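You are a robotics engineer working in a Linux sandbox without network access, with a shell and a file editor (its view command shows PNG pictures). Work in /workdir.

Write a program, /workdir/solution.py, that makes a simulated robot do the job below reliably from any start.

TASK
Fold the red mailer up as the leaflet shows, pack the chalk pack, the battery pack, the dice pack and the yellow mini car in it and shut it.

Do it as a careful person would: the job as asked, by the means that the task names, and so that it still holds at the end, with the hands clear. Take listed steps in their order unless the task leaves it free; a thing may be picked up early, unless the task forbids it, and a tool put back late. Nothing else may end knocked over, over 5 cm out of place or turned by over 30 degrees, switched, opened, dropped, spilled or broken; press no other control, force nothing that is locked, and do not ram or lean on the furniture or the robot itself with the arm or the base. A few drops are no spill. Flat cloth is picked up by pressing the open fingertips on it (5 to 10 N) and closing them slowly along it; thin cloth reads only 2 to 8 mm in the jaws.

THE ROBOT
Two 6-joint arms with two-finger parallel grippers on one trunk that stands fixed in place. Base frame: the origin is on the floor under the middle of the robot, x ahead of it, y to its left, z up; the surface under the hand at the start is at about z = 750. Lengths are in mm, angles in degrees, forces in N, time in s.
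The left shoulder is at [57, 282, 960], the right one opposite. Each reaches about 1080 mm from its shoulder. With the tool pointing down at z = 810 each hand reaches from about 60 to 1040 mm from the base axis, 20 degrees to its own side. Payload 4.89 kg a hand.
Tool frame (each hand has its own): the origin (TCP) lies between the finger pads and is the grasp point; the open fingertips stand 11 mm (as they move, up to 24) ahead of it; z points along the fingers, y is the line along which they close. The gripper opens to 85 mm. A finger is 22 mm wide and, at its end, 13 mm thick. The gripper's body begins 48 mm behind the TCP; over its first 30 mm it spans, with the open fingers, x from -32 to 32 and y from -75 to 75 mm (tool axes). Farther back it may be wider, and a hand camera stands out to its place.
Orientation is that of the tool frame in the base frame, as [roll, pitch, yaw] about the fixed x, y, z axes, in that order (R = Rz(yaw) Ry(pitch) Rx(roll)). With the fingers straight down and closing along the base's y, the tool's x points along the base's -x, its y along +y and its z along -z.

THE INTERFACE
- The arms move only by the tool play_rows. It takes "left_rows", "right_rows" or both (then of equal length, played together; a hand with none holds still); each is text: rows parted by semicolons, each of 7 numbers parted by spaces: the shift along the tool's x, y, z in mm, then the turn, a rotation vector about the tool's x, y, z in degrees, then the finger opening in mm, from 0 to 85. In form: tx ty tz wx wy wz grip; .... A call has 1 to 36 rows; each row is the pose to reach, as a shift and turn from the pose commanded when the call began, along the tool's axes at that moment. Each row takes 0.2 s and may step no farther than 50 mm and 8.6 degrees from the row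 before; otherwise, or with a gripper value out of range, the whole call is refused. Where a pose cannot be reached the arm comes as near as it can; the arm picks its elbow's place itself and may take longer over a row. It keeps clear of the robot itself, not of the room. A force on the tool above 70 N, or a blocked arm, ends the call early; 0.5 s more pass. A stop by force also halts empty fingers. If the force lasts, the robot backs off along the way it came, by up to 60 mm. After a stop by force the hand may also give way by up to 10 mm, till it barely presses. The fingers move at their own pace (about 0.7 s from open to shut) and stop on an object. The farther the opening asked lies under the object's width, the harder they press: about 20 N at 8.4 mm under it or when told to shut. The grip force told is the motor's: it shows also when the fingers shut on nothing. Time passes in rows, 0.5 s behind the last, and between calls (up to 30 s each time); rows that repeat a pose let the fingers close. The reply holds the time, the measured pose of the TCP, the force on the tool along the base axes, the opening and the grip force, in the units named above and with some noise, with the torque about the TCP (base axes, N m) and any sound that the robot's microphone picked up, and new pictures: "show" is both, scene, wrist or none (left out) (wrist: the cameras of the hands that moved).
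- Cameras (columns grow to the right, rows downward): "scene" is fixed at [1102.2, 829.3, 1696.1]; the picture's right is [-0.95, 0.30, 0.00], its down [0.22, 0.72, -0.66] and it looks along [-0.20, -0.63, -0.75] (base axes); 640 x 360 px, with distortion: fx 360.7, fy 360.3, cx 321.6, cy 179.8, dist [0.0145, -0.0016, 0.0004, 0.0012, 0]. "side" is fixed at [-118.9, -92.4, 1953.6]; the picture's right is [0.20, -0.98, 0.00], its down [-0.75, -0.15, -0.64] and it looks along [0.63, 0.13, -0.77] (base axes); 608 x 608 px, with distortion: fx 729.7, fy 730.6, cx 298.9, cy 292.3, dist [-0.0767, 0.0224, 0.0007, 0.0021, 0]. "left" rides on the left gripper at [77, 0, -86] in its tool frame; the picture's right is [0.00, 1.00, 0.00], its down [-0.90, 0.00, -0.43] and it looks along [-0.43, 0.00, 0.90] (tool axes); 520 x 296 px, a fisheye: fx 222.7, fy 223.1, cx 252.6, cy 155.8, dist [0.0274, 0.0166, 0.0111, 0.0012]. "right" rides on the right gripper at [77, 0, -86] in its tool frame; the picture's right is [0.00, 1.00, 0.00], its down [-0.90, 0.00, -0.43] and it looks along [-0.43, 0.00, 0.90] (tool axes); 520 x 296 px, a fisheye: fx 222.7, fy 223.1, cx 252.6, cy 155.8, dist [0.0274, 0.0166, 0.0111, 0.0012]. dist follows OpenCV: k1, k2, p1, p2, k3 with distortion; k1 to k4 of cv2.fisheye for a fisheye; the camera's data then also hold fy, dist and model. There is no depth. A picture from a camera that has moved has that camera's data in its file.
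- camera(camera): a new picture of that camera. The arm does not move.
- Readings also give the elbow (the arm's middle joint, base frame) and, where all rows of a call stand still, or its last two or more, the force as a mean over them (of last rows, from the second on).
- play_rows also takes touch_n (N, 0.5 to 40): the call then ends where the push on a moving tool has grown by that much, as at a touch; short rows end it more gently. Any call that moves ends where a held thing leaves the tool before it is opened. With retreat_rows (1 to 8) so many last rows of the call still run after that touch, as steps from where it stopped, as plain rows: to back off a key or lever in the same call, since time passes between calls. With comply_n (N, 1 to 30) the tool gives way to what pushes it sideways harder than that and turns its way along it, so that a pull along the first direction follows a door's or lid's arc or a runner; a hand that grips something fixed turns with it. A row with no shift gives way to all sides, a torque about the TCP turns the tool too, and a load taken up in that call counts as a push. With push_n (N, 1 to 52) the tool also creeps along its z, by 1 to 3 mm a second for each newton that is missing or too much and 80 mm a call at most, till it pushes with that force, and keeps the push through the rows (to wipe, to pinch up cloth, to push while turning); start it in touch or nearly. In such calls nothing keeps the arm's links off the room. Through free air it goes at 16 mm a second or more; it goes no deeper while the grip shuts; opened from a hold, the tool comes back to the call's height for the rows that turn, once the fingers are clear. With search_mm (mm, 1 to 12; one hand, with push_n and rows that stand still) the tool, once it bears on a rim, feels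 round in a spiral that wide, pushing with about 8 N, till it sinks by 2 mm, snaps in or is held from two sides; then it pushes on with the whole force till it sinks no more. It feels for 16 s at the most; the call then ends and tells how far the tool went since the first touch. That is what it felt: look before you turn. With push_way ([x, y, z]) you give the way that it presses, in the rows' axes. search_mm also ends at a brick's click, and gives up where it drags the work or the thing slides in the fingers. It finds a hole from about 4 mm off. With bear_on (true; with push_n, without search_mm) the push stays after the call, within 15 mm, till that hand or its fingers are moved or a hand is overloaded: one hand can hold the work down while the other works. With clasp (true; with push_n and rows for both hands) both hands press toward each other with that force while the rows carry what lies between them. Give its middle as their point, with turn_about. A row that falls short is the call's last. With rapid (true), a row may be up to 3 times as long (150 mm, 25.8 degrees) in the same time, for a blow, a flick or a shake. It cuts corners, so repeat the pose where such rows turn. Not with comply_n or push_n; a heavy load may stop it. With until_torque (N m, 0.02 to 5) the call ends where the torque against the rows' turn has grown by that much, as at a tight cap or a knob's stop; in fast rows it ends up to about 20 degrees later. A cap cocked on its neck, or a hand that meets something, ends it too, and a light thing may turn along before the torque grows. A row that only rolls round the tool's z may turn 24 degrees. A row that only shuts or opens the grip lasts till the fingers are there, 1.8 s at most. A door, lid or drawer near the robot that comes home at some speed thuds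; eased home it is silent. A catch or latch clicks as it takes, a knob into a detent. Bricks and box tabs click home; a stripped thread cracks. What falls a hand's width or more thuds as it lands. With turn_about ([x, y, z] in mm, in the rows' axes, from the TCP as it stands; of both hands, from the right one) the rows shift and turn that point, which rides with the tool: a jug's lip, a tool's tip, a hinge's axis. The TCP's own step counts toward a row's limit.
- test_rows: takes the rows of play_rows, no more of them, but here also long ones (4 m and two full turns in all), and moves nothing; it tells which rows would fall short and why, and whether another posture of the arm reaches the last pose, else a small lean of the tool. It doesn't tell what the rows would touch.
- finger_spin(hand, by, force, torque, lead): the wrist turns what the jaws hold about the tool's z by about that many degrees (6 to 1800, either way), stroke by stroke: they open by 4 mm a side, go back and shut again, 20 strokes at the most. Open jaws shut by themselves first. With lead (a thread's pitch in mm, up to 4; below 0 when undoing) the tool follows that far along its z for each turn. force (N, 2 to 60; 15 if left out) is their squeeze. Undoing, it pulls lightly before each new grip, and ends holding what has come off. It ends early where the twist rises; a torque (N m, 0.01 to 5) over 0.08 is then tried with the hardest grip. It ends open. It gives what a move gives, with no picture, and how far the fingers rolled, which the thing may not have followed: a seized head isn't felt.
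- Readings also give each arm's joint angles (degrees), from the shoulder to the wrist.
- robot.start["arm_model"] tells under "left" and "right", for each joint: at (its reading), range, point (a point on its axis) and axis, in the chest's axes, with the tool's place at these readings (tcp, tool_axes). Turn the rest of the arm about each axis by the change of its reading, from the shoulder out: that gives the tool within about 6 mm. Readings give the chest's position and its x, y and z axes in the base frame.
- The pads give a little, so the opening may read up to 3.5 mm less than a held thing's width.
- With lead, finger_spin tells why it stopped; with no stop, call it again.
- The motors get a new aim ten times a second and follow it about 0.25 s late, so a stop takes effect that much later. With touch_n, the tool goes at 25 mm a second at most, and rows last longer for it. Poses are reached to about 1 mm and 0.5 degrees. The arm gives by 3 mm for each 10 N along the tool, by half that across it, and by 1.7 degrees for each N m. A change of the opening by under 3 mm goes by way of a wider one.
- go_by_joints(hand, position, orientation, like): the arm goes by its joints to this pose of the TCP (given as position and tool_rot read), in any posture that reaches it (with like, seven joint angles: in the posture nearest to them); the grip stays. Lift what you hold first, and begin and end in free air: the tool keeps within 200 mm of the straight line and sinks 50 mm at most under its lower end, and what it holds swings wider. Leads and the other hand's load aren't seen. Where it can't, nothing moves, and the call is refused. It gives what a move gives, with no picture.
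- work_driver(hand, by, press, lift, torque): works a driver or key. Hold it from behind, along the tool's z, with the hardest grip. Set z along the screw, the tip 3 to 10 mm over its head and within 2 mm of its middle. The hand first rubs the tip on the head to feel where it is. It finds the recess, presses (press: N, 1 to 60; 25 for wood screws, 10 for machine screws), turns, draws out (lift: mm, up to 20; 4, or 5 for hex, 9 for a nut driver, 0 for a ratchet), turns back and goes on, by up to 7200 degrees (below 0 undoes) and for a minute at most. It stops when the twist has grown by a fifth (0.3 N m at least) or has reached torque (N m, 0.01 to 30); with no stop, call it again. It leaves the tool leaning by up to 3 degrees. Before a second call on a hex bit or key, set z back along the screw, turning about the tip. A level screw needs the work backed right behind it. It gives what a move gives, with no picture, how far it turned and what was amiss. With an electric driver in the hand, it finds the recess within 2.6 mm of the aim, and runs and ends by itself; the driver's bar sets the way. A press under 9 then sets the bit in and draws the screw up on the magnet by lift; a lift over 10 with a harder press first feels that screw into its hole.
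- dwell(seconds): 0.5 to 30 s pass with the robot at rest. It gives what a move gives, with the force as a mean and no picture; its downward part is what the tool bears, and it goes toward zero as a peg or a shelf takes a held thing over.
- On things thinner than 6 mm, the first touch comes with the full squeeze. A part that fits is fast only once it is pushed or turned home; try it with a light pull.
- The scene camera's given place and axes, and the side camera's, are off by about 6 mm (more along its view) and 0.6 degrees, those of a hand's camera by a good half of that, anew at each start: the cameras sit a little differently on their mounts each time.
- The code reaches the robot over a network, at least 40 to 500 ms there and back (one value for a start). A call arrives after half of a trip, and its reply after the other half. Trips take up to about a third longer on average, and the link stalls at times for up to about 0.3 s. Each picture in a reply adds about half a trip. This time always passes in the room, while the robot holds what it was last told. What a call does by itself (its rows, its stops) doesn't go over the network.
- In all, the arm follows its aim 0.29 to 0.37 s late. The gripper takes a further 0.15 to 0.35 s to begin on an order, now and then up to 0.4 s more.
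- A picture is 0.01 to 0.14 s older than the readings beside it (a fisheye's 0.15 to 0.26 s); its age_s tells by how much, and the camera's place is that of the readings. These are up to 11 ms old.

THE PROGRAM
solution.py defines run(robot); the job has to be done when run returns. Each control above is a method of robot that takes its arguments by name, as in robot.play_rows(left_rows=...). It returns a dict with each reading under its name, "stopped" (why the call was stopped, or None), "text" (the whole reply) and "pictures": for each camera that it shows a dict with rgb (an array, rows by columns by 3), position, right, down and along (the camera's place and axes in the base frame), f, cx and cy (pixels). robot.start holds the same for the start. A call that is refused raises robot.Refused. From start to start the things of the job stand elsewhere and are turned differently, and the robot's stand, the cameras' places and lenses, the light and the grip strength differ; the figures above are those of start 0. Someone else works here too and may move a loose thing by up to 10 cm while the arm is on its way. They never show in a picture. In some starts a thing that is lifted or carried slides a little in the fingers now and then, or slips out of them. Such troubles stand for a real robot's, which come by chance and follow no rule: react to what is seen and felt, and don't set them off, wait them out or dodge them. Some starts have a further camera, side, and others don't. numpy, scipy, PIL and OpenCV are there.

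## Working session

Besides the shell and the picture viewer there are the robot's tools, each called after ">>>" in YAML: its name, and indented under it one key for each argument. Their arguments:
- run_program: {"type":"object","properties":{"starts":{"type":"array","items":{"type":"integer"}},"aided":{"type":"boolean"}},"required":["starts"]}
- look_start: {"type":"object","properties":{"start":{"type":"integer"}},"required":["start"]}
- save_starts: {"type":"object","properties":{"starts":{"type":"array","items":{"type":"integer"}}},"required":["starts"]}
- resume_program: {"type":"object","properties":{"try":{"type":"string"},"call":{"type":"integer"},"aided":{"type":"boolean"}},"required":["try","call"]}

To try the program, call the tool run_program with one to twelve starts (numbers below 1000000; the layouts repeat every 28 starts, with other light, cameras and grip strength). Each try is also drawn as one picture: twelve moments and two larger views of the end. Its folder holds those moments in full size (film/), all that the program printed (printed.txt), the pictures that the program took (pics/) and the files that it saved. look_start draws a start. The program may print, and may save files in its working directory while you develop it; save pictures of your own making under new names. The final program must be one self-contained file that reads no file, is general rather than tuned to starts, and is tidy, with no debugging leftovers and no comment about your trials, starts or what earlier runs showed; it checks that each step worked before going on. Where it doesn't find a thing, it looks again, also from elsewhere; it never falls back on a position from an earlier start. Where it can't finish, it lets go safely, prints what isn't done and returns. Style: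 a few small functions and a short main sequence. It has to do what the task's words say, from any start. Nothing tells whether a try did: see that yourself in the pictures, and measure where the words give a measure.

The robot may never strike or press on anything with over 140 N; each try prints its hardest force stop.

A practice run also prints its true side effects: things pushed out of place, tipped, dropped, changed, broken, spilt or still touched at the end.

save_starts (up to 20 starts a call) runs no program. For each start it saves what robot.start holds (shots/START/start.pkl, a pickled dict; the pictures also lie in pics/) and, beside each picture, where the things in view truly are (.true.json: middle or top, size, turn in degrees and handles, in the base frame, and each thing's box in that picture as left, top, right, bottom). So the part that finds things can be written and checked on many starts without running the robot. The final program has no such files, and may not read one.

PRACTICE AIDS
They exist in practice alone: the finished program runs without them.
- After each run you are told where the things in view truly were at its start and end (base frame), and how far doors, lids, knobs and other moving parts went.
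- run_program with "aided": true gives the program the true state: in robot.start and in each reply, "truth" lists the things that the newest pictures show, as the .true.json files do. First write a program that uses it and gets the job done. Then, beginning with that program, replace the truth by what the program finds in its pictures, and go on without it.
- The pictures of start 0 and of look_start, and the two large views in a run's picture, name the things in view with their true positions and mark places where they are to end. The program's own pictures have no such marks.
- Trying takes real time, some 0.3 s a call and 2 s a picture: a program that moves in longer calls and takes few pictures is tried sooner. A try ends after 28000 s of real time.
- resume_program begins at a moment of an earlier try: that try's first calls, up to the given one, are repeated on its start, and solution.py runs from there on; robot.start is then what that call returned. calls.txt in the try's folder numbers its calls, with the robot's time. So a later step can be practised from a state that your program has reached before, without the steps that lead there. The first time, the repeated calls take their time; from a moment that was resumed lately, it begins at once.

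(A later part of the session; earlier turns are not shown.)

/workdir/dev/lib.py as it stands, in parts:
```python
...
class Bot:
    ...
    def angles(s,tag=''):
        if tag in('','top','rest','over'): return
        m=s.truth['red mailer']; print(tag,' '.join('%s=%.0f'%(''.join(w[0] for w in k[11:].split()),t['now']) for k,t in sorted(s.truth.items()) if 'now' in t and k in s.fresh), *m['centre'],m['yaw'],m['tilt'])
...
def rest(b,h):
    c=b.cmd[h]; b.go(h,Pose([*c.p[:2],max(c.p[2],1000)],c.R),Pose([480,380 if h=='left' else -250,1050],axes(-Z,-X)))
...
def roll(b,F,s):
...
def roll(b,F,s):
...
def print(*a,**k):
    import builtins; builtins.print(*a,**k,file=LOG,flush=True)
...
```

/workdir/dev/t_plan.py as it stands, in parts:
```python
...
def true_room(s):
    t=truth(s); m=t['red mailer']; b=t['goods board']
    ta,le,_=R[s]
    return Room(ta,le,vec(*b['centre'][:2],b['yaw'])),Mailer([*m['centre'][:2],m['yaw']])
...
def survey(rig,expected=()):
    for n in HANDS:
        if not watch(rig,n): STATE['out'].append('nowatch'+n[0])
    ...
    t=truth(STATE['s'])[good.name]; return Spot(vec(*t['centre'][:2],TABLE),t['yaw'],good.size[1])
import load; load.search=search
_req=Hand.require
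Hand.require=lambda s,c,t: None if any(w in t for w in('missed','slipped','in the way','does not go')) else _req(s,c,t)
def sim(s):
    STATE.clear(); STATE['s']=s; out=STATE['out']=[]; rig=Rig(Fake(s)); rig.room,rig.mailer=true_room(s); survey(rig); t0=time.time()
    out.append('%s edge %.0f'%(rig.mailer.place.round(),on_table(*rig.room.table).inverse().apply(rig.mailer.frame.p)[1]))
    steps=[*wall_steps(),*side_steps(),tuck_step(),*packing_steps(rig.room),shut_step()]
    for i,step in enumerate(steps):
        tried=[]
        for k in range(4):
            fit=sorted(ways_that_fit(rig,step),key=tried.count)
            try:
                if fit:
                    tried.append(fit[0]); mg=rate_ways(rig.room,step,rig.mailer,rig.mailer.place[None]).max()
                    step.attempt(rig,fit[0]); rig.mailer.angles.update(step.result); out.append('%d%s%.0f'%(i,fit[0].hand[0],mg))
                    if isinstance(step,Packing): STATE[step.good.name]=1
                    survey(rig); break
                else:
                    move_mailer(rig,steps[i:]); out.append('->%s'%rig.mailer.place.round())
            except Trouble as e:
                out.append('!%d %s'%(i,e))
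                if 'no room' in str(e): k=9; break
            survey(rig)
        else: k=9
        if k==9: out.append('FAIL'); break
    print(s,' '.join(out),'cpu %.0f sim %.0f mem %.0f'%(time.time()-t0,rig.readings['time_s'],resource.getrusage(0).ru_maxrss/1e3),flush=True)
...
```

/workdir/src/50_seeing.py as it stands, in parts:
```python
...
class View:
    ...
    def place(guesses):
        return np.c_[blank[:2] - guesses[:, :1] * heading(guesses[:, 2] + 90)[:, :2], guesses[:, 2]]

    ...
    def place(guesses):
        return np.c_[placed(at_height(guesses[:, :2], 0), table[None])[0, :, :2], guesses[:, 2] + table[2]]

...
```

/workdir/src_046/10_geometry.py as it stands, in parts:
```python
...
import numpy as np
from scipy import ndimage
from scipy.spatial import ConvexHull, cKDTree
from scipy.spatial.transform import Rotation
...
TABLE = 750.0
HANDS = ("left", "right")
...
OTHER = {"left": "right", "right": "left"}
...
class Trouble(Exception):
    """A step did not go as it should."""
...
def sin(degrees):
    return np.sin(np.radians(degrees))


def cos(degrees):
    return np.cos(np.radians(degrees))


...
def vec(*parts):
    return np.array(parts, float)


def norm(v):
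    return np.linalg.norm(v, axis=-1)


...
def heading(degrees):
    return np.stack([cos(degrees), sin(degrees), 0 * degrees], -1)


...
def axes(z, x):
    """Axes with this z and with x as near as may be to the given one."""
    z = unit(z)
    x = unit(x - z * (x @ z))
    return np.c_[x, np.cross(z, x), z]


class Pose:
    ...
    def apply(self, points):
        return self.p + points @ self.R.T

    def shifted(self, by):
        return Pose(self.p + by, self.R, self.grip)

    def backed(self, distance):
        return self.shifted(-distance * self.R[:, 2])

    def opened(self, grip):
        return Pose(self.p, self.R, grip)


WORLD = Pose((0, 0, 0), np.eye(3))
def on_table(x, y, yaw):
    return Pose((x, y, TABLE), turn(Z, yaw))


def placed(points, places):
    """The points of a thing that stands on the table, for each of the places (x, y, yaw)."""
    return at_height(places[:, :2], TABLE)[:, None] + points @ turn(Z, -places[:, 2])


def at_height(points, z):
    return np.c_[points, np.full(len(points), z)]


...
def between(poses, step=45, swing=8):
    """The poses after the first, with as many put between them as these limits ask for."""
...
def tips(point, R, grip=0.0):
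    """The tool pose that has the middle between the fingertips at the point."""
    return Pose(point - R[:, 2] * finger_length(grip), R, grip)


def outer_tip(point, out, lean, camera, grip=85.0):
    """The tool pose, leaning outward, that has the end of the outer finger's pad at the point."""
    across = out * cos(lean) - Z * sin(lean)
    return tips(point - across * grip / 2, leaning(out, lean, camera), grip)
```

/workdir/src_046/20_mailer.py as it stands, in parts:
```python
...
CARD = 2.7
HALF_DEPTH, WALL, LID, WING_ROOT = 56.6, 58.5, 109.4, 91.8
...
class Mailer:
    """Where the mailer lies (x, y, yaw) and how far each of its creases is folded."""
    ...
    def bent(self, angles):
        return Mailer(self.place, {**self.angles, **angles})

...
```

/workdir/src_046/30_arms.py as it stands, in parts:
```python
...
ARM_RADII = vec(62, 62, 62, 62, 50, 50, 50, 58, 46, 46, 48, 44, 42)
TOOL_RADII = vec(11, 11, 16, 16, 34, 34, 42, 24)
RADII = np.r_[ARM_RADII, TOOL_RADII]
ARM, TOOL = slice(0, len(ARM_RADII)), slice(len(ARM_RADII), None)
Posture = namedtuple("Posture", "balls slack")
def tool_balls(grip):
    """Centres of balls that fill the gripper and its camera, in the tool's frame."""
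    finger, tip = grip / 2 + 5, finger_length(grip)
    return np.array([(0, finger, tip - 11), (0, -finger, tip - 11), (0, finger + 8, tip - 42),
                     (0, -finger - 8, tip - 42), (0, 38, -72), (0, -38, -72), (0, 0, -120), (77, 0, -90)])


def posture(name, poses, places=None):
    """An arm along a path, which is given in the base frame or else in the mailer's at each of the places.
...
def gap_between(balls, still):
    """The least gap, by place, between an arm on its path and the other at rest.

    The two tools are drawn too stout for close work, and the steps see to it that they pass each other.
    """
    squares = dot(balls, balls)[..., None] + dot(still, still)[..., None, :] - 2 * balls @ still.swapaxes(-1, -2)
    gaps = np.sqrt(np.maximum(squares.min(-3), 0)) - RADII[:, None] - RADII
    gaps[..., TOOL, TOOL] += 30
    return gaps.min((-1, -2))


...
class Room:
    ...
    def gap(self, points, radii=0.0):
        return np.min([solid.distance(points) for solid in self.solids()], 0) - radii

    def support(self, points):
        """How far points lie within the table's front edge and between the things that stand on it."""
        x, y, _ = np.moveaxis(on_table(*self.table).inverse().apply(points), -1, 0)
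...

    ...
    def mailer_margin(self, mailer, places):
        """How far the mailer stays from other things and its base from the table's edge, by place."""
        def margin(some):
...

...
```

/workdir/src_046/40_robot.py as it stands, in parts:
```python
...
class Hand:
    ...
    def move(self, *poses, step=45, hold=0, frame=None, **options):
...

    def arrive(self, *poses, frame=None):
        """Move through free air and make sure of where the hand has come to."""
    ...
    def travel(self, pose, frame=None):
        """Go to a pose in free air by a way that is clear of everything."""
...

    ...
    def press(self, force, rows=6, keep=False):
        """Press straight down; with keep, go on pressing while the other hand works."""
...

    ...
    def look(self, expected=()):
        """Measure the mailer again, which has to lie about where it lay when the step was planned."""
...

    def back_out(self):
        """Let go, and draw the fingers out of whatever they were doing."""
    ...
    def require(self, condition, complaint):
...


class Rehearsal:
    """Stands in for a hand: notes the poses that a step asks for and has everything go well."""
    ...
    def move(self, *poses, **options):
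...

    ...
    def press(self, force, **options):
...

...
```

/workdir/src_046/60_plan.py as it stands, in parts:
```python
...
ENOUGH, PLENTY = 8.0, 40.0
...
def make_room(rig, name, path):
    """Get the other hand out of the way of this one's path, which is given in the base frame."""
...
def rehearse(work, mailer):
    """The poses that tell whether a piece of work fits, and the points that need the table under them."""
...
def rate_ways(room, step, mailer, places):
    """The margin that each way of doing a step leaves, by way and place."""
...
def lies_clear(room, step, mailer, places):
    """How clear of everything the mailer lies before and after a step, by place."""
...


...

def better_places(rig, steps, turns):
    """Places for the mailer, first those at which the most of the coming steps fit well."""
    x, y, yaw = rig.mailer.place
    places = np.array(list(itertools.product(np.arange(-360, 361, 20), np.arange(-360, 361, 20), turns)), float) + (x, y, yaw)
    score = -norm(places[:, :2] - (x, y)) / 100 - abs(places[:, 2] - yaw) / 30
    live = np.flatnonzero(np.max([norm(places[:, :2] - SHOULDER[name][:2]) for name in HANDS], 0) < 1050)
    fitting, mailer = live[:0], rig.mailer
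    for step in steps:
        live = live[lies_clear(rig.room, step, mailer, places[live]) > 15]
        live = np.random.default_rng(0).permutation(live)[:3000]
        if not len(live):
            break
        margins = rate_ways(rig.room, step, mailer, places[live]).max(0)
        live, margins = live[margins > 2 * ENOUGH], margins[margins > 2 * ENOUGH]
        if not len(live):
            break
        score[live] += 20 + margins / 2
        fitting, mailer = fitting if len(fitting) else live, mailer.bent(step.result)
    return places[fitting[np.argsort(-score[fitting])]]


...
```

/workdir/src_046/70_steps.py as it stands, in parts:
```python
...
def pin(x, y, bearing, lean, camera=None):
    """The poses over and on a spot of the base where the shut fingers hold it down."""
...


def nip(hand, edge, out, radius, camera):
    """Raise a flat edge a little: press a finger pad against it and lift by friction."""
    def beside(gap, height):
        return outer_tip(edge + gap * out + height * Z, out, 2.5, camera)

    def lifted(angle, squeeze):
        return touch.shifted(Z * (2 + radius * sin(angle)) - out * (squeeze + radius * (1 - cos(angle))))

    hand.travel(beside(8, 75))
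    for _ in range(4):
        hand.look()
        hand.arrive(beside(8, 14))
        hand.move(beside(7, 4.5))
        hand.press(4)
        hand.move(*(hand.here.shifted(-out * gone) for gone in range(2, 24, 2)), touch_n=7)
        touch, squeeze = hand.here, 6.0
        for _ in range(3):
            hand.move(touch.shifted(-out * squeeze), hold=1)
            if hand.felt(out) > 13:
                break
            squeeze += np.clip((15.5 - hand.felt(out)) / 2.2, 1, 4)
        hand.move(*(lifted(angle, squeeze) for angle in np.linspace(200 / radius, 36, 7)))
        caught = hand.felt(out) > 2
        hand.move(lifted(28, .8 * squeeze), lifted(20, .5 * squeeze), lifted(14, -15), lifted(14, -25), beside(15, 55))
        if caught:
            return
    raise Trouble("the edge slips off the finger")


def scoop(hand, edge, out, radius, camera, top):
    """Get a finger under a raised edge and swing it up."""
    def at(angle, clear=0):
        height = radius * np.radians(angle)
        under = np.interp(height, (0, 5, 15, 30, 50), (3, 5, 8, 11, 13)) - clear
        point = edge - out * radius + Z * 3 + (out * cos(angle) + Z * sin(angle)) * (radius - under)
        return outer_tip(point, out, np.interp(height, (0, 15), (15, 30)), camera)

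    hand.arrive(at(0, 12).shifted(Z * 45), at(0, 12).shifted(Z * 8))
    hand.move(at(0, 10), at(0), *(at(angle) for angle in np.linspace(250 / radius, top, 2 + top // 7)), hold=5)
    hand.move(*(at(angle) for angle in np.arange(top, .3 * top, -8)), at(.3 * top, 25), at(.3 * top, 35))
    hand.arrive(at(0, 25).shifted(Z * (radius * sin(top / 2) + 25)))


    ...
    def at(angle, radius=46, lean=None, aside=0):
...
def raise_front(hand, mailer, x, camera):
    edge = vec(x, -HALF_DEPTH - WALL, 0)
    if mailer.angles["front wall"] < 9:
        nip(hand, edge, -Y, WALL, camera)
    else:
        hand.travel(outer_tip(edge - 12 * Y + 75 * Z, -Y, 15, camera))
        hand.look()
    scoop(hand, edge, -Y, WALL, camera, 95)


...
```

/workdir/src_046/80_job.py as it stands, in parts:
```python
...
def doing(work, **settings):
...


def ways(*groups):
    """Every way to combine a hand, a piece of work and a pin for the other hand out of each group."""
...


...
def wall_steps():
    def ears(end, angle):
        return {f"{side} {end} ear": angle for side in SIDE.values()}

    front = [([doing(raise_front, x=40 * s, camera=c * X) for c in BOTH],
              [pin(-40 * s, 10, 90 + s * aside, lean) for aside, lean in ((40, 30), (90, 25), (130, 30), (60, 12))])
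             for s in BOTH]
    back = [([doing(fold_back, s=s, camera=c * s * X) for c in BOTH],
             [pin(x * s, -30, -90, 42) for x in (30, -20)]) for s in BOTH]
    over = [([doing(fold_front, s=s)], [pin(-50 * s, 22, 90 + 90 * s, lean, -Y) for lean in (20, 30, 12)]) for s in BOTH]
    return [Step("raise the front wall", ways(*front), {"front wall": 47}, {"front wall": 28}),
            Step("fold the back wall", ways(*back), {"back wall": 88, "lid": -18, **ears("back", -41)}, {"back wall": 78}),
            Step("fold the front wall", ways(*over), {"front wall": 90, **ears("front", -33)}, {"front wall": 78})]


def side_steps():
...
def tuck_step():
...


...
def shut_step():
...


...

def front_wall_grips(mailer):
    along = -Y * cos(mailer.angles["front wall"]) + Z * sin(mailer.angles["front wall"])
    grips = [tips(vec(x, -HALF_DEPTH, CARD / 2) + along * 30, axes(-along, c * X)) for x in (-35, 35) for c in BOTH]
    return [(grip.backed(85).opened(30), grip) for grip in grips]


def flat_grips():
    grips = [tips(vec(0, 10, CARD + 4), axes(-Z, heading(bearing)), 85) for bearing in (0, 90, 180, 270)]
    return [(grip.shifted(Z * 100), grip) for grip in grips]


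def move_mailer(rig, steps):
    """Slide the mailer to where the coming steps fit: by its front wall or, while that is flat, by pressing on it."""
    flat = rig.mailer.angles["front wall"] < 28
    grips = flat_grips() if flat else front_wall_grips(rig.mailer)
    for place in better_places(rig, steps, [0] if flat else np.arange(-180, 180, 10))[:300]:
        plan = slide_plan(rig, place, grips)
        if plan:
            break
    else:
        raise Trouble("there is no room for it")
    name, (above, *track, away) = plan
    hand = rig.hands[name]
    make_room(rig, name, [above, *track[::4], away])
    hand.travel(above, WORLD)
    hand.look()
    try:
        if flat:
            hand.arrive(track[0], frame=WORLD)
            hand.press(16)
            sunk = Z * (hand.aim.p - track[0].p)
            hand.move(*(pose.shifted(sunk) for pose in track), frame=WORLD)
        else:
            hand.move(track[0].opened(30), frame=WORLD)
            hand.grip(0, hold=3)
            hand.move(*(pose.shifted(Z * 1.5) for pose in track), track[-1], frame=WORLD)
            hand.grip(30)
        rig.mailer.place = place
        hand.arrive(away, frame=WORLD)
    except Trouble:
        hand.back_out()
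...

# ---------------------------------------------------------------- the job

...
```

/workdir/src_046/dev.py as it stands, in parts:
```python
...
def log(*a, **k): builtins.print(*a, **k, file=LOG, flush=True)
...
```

View /workdir/pics/s.png

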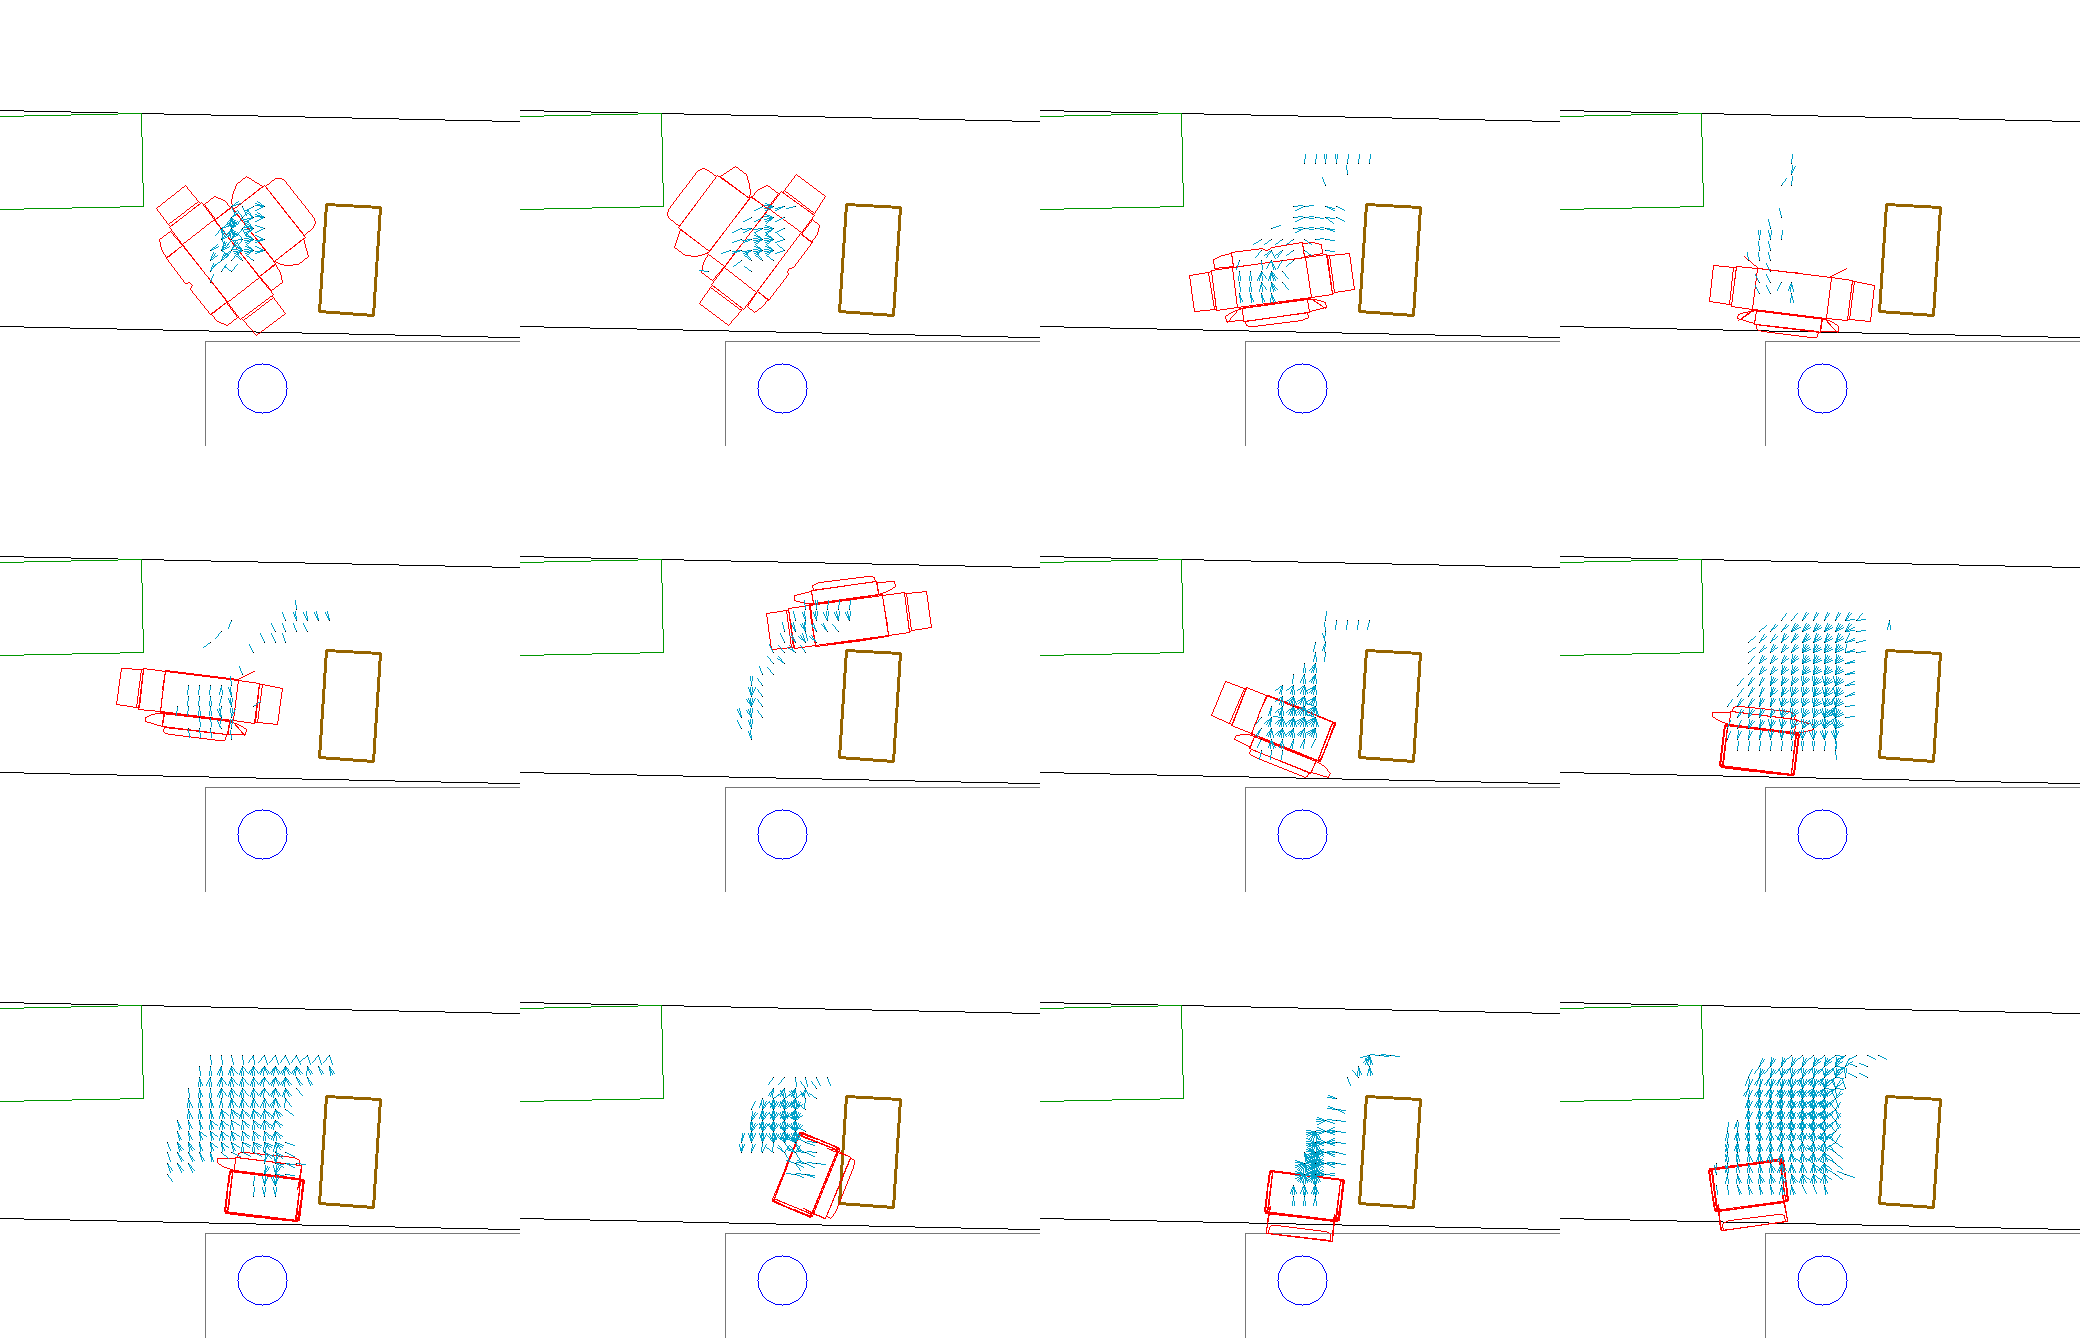

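```bash
cd /workdir/src; python3 - <<'E'
def sub(p,a,b):
    s=open(p).read(); assert a in s,(p,a); open(p,'w').write(s.replace(a,b,1))
sub('10_geometry.py','from scipy import ndimage\n','from scipy import ndimage, sparse\n')
p='60_plan.py'; s=open(p).read()
s=s[:s.index('def better_places')]+'''def best_next_place(rig, steps, places, effort):
    """The index of the place at which the most of the coming steps fit well, for the least effort."""
    score, live, mailer, best = -effort / 150, np.flatnonzero(np.isfinite(effort)), rig.mailer, None
    for step in steps:
        live = live[lies_clear(rig.room, step, mailer, places[live]) > 12]
        live = np.random.default_rng(0).permutation(live)[:4000]
        margins = rate_ways(rig.room, step, mailer, places[live]).max(0) if len(live) else live
        live, margins = live[margins > ENOUGH + 4], margins[margins > ENOUGH + 4]
        if not len(live):
            break
        score[live] += 5 + 6 * np.log(margins / ENOUGH)
        best = max([*live, *([] if best is None else [best])], key=score.__getitem__)
        mailer = mailer.bent(step.result)
    if best is None:
        raise Trouble("there is no room for it")
    return best


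def slide_graph(rig, places, grips):
    """The moves between the places of a lattice, in one layer for each grip and a first one for having let go."""
    listed = places.reshape(-1, 3)
    margin = np.full(len(listed), -np.inf)
    near = (rig.room.support(at_height(listed[:, :2], TABLE)) > 40) & (abs(listed - rig.mailer.place)[:, :2].max(1) < 390)
    margin[near] = rig.room.mailer_margin(rig.mailer, listed[near])
    free = np.flatnonzero(margin > min(5, rig.room.mailer_margin(rig.mailer, rig.mailer.place[None])[0] - 2))
    node = np.arange(len(listed)).reshape(places.shape[:3])
    toll = 1 + np.clip(5 - margin / 5, 0, 20) ** 2 / 2
    links = []
    for layer, (name, poses) in enumerate(grips, 1):
        held, offset = np.zeros(len(listed), bool), layer * len(listed)
        for some in np.array_split(free, len(free) // 2000 + 1):
            held[some] = rig.room.margin(posture(name, poses, listed[some])) > 2 * ENOUGH
        a = np.flatnonzero(held)
        links.append((np.full(len(a), 250.0), a, a + offset))
        for shift in ((1, 0, 0), (0, 1, 0), (0, 0, 1), (1, 1, 0), (1, -1, 0)):
            b = np.roll(node, shift, (0, 1, 2)).ravel()[a]
            links.append((20 * norm(vec(*shift)) * (toll[a] + toll[b])[held[b]] / 2, a[held[b]] + offset, b[held[b]] + offset))
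    lengths, *ends = map(np.concatenate, zip(*links))
    return sparse.csr_matrix((lengths, ends), (len(listed) * (len(grips) + 1),) * 2)


def slide_route(rig, steps, grips, turns):
    """The legs, each a grip and a row of places, by which the mailer is best slid for the coming steps."""
    offsets = np.arange(-400, 401, 20)
    places = np.stack(np.meshgrid(offsets, offsets, turns, indexing="ij"), -1) + rig.mailer.place
    listed = places.reshape(-1, 3)
    start = norm(listed - rig.mailer.place).argmin()
    effort, before = sparse.csgraph.dijkstra(slide_graph(rig, places, grips), False, start, True)
    nodes = [best_next_place(rig, steps, listed, effort[:len(listed)])]
    while nodes[0] != start:
        nodes.insert(0, before[nodes[0]])
    return [(grips[layer - 1], listed[[node % len(listed) for node in leg]])
            for layer, leg in itertools.groupby(nodes, lambda node: node // len(listed)) if layer]


def smoothed(track):
    """Closely spaced places along a track, which start and end gently."""
    track = np.c_[track[:, :2], np.unwrap(track[:, 2], period=360)]
    return ndimage.uniform_filter1d(np.repeat(track, 4, 0), 6, 0, mode="nearest")[[0, *range(4 * len(track)), -1]]
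'''
s=s.replace("    return ndimage.uniform_filter1d(np.repeat(track, 4, 0), 6, 0, mode=\"nearest\")[[0, *range(4 * len(track)), -1]]","    return ndimage.uniform_filter1d(np.repeat(track[[0, *range(len(track)), -1]], 4, 0), 8, 0, mode=\"nearest\")[3:-2]")
open(p,'w').write(s)
p='80_job.py'; s=open(p).read()
a=s.index('def front_wall_grips'); b=s.index('# ---------------------------------------------------------------- the job')
s=s[:a]+'''def front_wall_grips(mailer):
    """Poses before and on the front wall, from which the fingers can pinch it."""
    along = -Y * cos(mailer.angles["front wall"]) + Z * sin(mailer.angles["front wall"])
    grips = [tips(vec(x * s, -HALF_DEPTH, CARD / 2) + along * 30, axes(-along * cos(slant) - s * X * sin(slant), c * s * X))
             for s in BOTH for x, slant, c in ((35, 0, 1), (35, 0, -1), (45, 30, -1))]
    return [[grip.backed(85).opened(30), grip] for grip in grips]


def flat_grips():
    """Poses over and on the flat base, from which the open fingertips can drag it."""
    grips = [tips(vec(0, 10, CARD + 4), axes(-Z, heading(bearing)), 85) for bearing in (0, 90, 180, 270)]
    return [[grip.shifted(Z * 100), grip] for grip in grips]


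def slide(rig, name, poses, track, flat):
    """Take the mailer along a track of places with one grip."""
    hand, (before, grip) = rig.hands[name], poses
    hand.require(norm(track[0, :2] - rig.mailer.place[:2]) < 25, "the mailer has gone astray")
    make_room(rig, name, [on_table(*place) @ pose for pose in poses for place in track])
    hand.travel(before)
    hand.look()
    places = smoothed(np.vstack([rig.mailer.place, track[1:]]))
    try:
        if flat:
            hand.arrive(grip)
            hand.press(16)
            grip = hand.here
        else:
            hand.move(grip.opened(30))
            hand.grip(0, hold=3)
            hand.require(1 < hand.opening < 8, "the fingers missed the front wall")
        hand.move(*(on_table(*place) @ grip.shifted(Z * (0 if flat else 1.5)) for place in places), frame=WORLD)
        rig.mailer.place = places[-1]
        hand.move(grip, grip.opened(before.grip), hold=2)
        hand.arrive(before)
    except Trouble:
        hand.back_out()
        raise


def move_mailer(rig, steps):
    """Slide the mailer to where the coming steps fit: by its front wall or, while that is flat, by pressing on it."""
    flat = rig.mailer.angles["front wall"] < 28
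    grips = list(itertools.product(HANDS, flat_grips() if flat else front_wall_grips(rig.mailer)))
    for i, ((name, poses), track) in enumerate(slide_route(rig, steps, grips, [0] if flat else np.arange(-180, 180, 10))):
        if i:
            survey(rig)
        slide(rig, name, poses, track, flat)


'''+s[b:]
s=s.replace('''             for s in BOTH]
    back =''','''             for s in BOTH]
    front += [([doing(raise_front, x=-23 * s, camera=s * X)], [pin(-78 * s, 8, 90 + s * aside, 42) for aside in (60, 90, 115)])
              for s in BOTH]
    back =''')
open(p,'w').write(s)
sub('70_steps.py','''    hand.arrive(at(0, 12).shifted(Z * 45)''','''    hand.look()
    hand.arrive(at(0, 12).shifted(Z * 45)''')
sub('70_steps.py','''        hand.travel(outer_tip(edge - 12 * Y + 75 * Z, -Y, 15, camera))
        hand.look()
''','''        hand.travel(outer_tip(edge - 12 * Y + 75 * Z, -Y, 15, camera))
''')
E
cd ../dev; python3 - <<'E'
from load import *
m=Mailer()
for st in [*wall_steps(),*side_steps(),tuck_step(),shut_step()]:
    out=[]
    for w in st.ways[::2]:
        h=Rehearsal(); Rehearsal.snap=Rehearsal.nothing; w.work(h,m); P=between(h.poses,15,8)
        a=np.array([p.apply(tool_balls(p.grip)) for p in P]); b=w.pin[-1].apply(tool_balls(w.pin[-1].grip))
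        out.append((norm(a[:,:,None]-b)-TOOL_RADII[:,None]-TOOL_RADII).min())
    print(st.title,np.round(out)); m=m.bent(st.result)
E
sed -i "s/('missed','slipped'/('missed','slipped'/; s/out.append('->%s'%rig.mailer.place.round())/out.append('->%s'%rig.mailer.place.round())/; s/^import load; load.search=search/import load; load.search=search; load.survey=lambda r: (survey(r),STATE['out'].append('+'))/" t_plan.py
export OMP_NUM_THREADS=1 OPENBLAS_NUM_THREADS=1; (timeout 560 python3 t_plan.py 2 11 3 18 > /tmp/a.txt 2>&1 &  timeout 560 python3 t_plan.py 12 14 16 19 > /tmp/b.txt 2>&1; wait); cat /tmp/a.txt /tmp/b.txt | sed 's/  */ /g; s/\. / /g; s/\.\]/]/g'
```

```text
raise the front wall [ 49.  53.  25.  33.  43.  -5. -37.   0.  43.  -5. -37.   0.  49.  53.  25.  33.  40.  41.  30.  40.  41.  30.]
fold the back wall [13. 27. 13. 27. 13. 27. 13. 27.]
fold the front wall [25. 42. 10. 25. 42. 10.]
fold the right ears [114. 102. 114.]
fold the left ears [114. 102. 114.]
roll the left side wall [26.  9. 34.]
roll the right side wall [26.  9. 34.]
fold the right lid wing [24.]
fold the left lid wing [24.]
crease the tuck flap [14. 27. 14. 27.]
shut the lid [43. 82. 43. 82.]
2 [325 569 -87] edge 125 !0 there is no room for it FAIL cpu 1 sim 9 mem 128
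11 [354 506 -97] edge 137 ->[514 506 -97] 0l14 + ->[494 446 33] 1l31 2l33 ->[334 506 73] 3l40 ->[634 346 -77] 4l21 5l26 6r20 ->[ 434 386 -107] 7r40 8l15 9l16 ->[374 366 -27] 10r40 11r40 12r40 13r40 14l21 cpu 74 sim 972 mem 151
3 [756 66 -38] edge 235 0r23 ->[ 716 166 -138] 1r40 2l40 ->[ 756 226 -108] 3r21 4l34 5l14 6r26 7r24 ->[636 126 52] 8r40 9l40 10r40 11r40 12r40 13r40 14r40 cpu 31 sim 844 mem 151
18 [ 703 134 -102] edge 202 0r40 ->[663 134 -62] 1l40 2l40 ->[ 723 254 -112] 3r32 4l40 5l39 6r26 7r24 ->[643 74 -72] 8l40 9l39 10l40 11l40 12l40 13l40 14r40 cpu 33 sim 822 mem 152
12 [431 515 48] edge 227 ->[451 535 48] 0l32 ->[431 575 8] 1l39 ->[351 475 88] 2l40 !3 no clear way for the left hand !3 no clear way for the left hand !3 no clear way for the left hand !3 no clear way for the left hand FAIL cpu 24 sim 326 mem 150
14 [340 437 -83] edge 140 !0 there is no room for it FAIL cpu 0 sim 9 mem 150
16 [ 670 102 -140] edge 101 ->[ 770 122 -140] 0l31 1r16 2l40 3r18 ->[ 730 162 -300] 4r16 5r24 6l32 7l25 8r40 9l15 10r29 ->[ 690 102 -310] 11r40 12r40 13r40 14r40 cpu 31 sim 851 mem 154
19 [ 685 70 -166] edge 172 0l40 1r10 ->[ 665 150 -126] 2r40 3r40 4l40 5l40 6r40 7r40 ->[ 585 30 -106] 8l40 9r40 10r40 11r40 12r40 13r40 14r40 cpu 28 sim 754 mem 154
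```

```bash
cd /workdir/src; python3 - <<'E'
def sub(p,a,b):
    s=open(p).read(); assert a in s,(p,a); open(p,'w').write(s.replace(a,b,1))
sub('30_arms.py','''    """The least gap, by place, between an arm on its path and the other at rest.

    The two tools are drawn too stout for close work, and the steps see to it that they pass each other.
    """''','''    """The least gap, by place, between an arm on its path and the other at rest."""''')
sub('30_arms.py','''    gaps = np.sqrt(np.maximum(squares.min(-3), 0)) - RADII[:, None] - RADII
    gaps[..., TOOL, TOOL] += 30
    return gaps.min((-1, -2))''','''    return (np.sqrt(np.maximum(squares.min(-3), 0)) - RADII[:, None] - RADII).min((-1, -2))''')
sub('30_arms.py','ARM, TOOL = slice(0, len(ARM_RADII)), slice(len(ARM_RADII), None)','TOOL = slice(len(ARM_RADII), None)')
E
cd ../dev; cat > t_why.py <<'E'
from t_top import *
def why(room,st,m,place,top=6):
    out=[]
    for i,w in enumerate(st.ways):
        path,foot=rehearse(w.work,m); a=posture(w.hand,path,place[None]); d=dict(wslack=a.slack.min(),wroom=room.gap(a.balls,RADII).min(),foot=room.support(placed(foot,place[None])).min())
        if w.pin: b=posture(OTHER[w.hand],w.pin,place[None]); d.update(hslack=b.slack.min(),hroom=room.gap(b.balls,RADII).min(),gap=gap_between(a.balls,b.balls[:,-1:])[0]+10)
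        out.append((min(d.values()),i,w.hand,' '.join('%s %.0f'%kv for kv in d.items())))
    for o in sorted(out,reverse=True)[:top]: print('   ',*o[1:])
if __name__=='__main__':
  for s in (2,14):
    room,m=true_room(s); st=wall_steps()[0]
    P=np.array(list(itertools.product(np.arange(-360,361,20),np.arange(-360,361,20),[0])),float)+m.place
    L=P[lies_clear(room,st,m,P)>12]; r=rate_ways(room,st,m,L).max(0)
    for k in np.argsort(-r)[:3]: print(s,L[k],r[k]); why(room,st,m,L[k],4)
E
python3 t_why.py
```

```text
2 [385. 509. -87.] -1.5500368092373265
    41 right wslack -18 wroom 18 foot 59 hslack 68 hroom 25 gap -53
    9 right wslack -2 wroom 18 foot 60 hslack -23 hroom 87 gap -55
    1 right wslack -2 wroom 18 foot 60 hslack -23 hroom 87 gap -55
    22 left wslack -57 wroom 18 foot 56 hslack -13 hroom 67 gap 5
2 [345. 489. -87.] -8.44696044921875
    33 right wslack -32 wroom -10 foot 17 hslack -3 hroom 83 gap -31
    35 right wslack -32 wroom -10 foot 17 hslack 54 hroom 84 gap -41
    37 right wslack -32 wroom -10 foot 17 hslack 71 hroom 58 gap -42
    11 right wslack 29 wroom -8 foot 20 hslack 65 hroom 88 gap -45
2 [345. 509. -87.] -8.44696044921875
    13 right wslack 9 wroom -8 foot 20 hslack 24 hroom 55 gap -44
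    5 right wslack 9 wroom -8 foot 20 hslack 24 hroom 55 gap -44
    11 right wslack 9 wroom -8 foot 20 hslack 73 hroom 88 gap -49
    3 right wslack 9 wroom -8 foot 20 hslack 73 hroom 88 gap -49
14 [340. 477. -83.] -8.44696044921875
    37 right wslack -14 wroom -15 foot 11 hslack 53 hroom 48 gap -41
    35 right wslack -14 wroom -15 foot 11 hslack 59 hroom 69 gap -43
    33 right wslack -14 wroom -15 foot 11 hslack 4 hroom 78 gap -45
    41 right wslack 29 wroom -10 foot 16 hslack 64 hroom 18 gap -47
14 [340. 497. -83.] -8.44696044921875
    33 right wslack -34 wroom -15 foot 11 hslack -0 hroom 74 gap -36
    37 right wslack -34 wroom -15 foot 11 hslack 64 hroom 48 gap -44
    13 right wslack 25 wroom -8 foot 18 hslack 9 hroom 41 gap -44
    5 right wslack 25 wroom -8 foot 18 hslack 9 hroom 41 gap -44
14 [340. 517. -83.] -8.44696044921875
    13 right wslack 6 wroom -8 foot 18 hslack 19 hroom 41 gap -46
    5 right wslack 6 wroom -8 foot 18 hslack 19 hroom 41 gap -46
    11 right wslack 6 wroom -8 foot 18 hslack 69 hroom 78 gap -47
    3 right wslack 6 wroom -8 foot 18 hslack 69 hroom 78 gap -47
```

```bash
cd /workdir; wc -l src/*; ls runs | tail -20; ls dev
```

```text
  164 src/10_geometry.py
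   97 src/20_mailer.py
  121 src/30_arms.py
  161 src/40_robot.py
  399 src/50_seeing.py
  213 src/60_plan.py
   92 src/65_looking.py
  318 src/70_steps.py
  220 src/80_job.py
   47 src/aid.py
   78 src/dev.py
   24 src/fake.py
    2 src/mk.sh
    3 src/show.sh
 1939 total
036_start47
037_start19
037_start75
038_start19
038_start47
039_start19
039_start47
040_start19
040_start47
041_start19
041_start47
042_start47
043_start19
043_start75
044_start19
044_start47
046_start1
046_start17
046_start19
046_start22
e1.py
e10.py
e11.py
e12.py
e13.py
e14.py
e15.py
e16.py
e17.py
e18.py
e19.py
e2.py
e3.py
e4.py
e5.py
e6.py
e7.py
e8.py
e9.py
kin.py
lib.py
load.py
maps.py
mk.sh
outl.npy
rec.py
rec2.py
room0.py
rooms.pkl
s6.py
sheet.py
show.sh
st1.py
t_cal.py
t_dis.py
t_good.py
t_map.py
t_out.py
t_ov.py
t_plan.py
t_room.py
t_tab.py
t_top.py
t_trk.py
t_why.py
trk.pkl
vis.py
```

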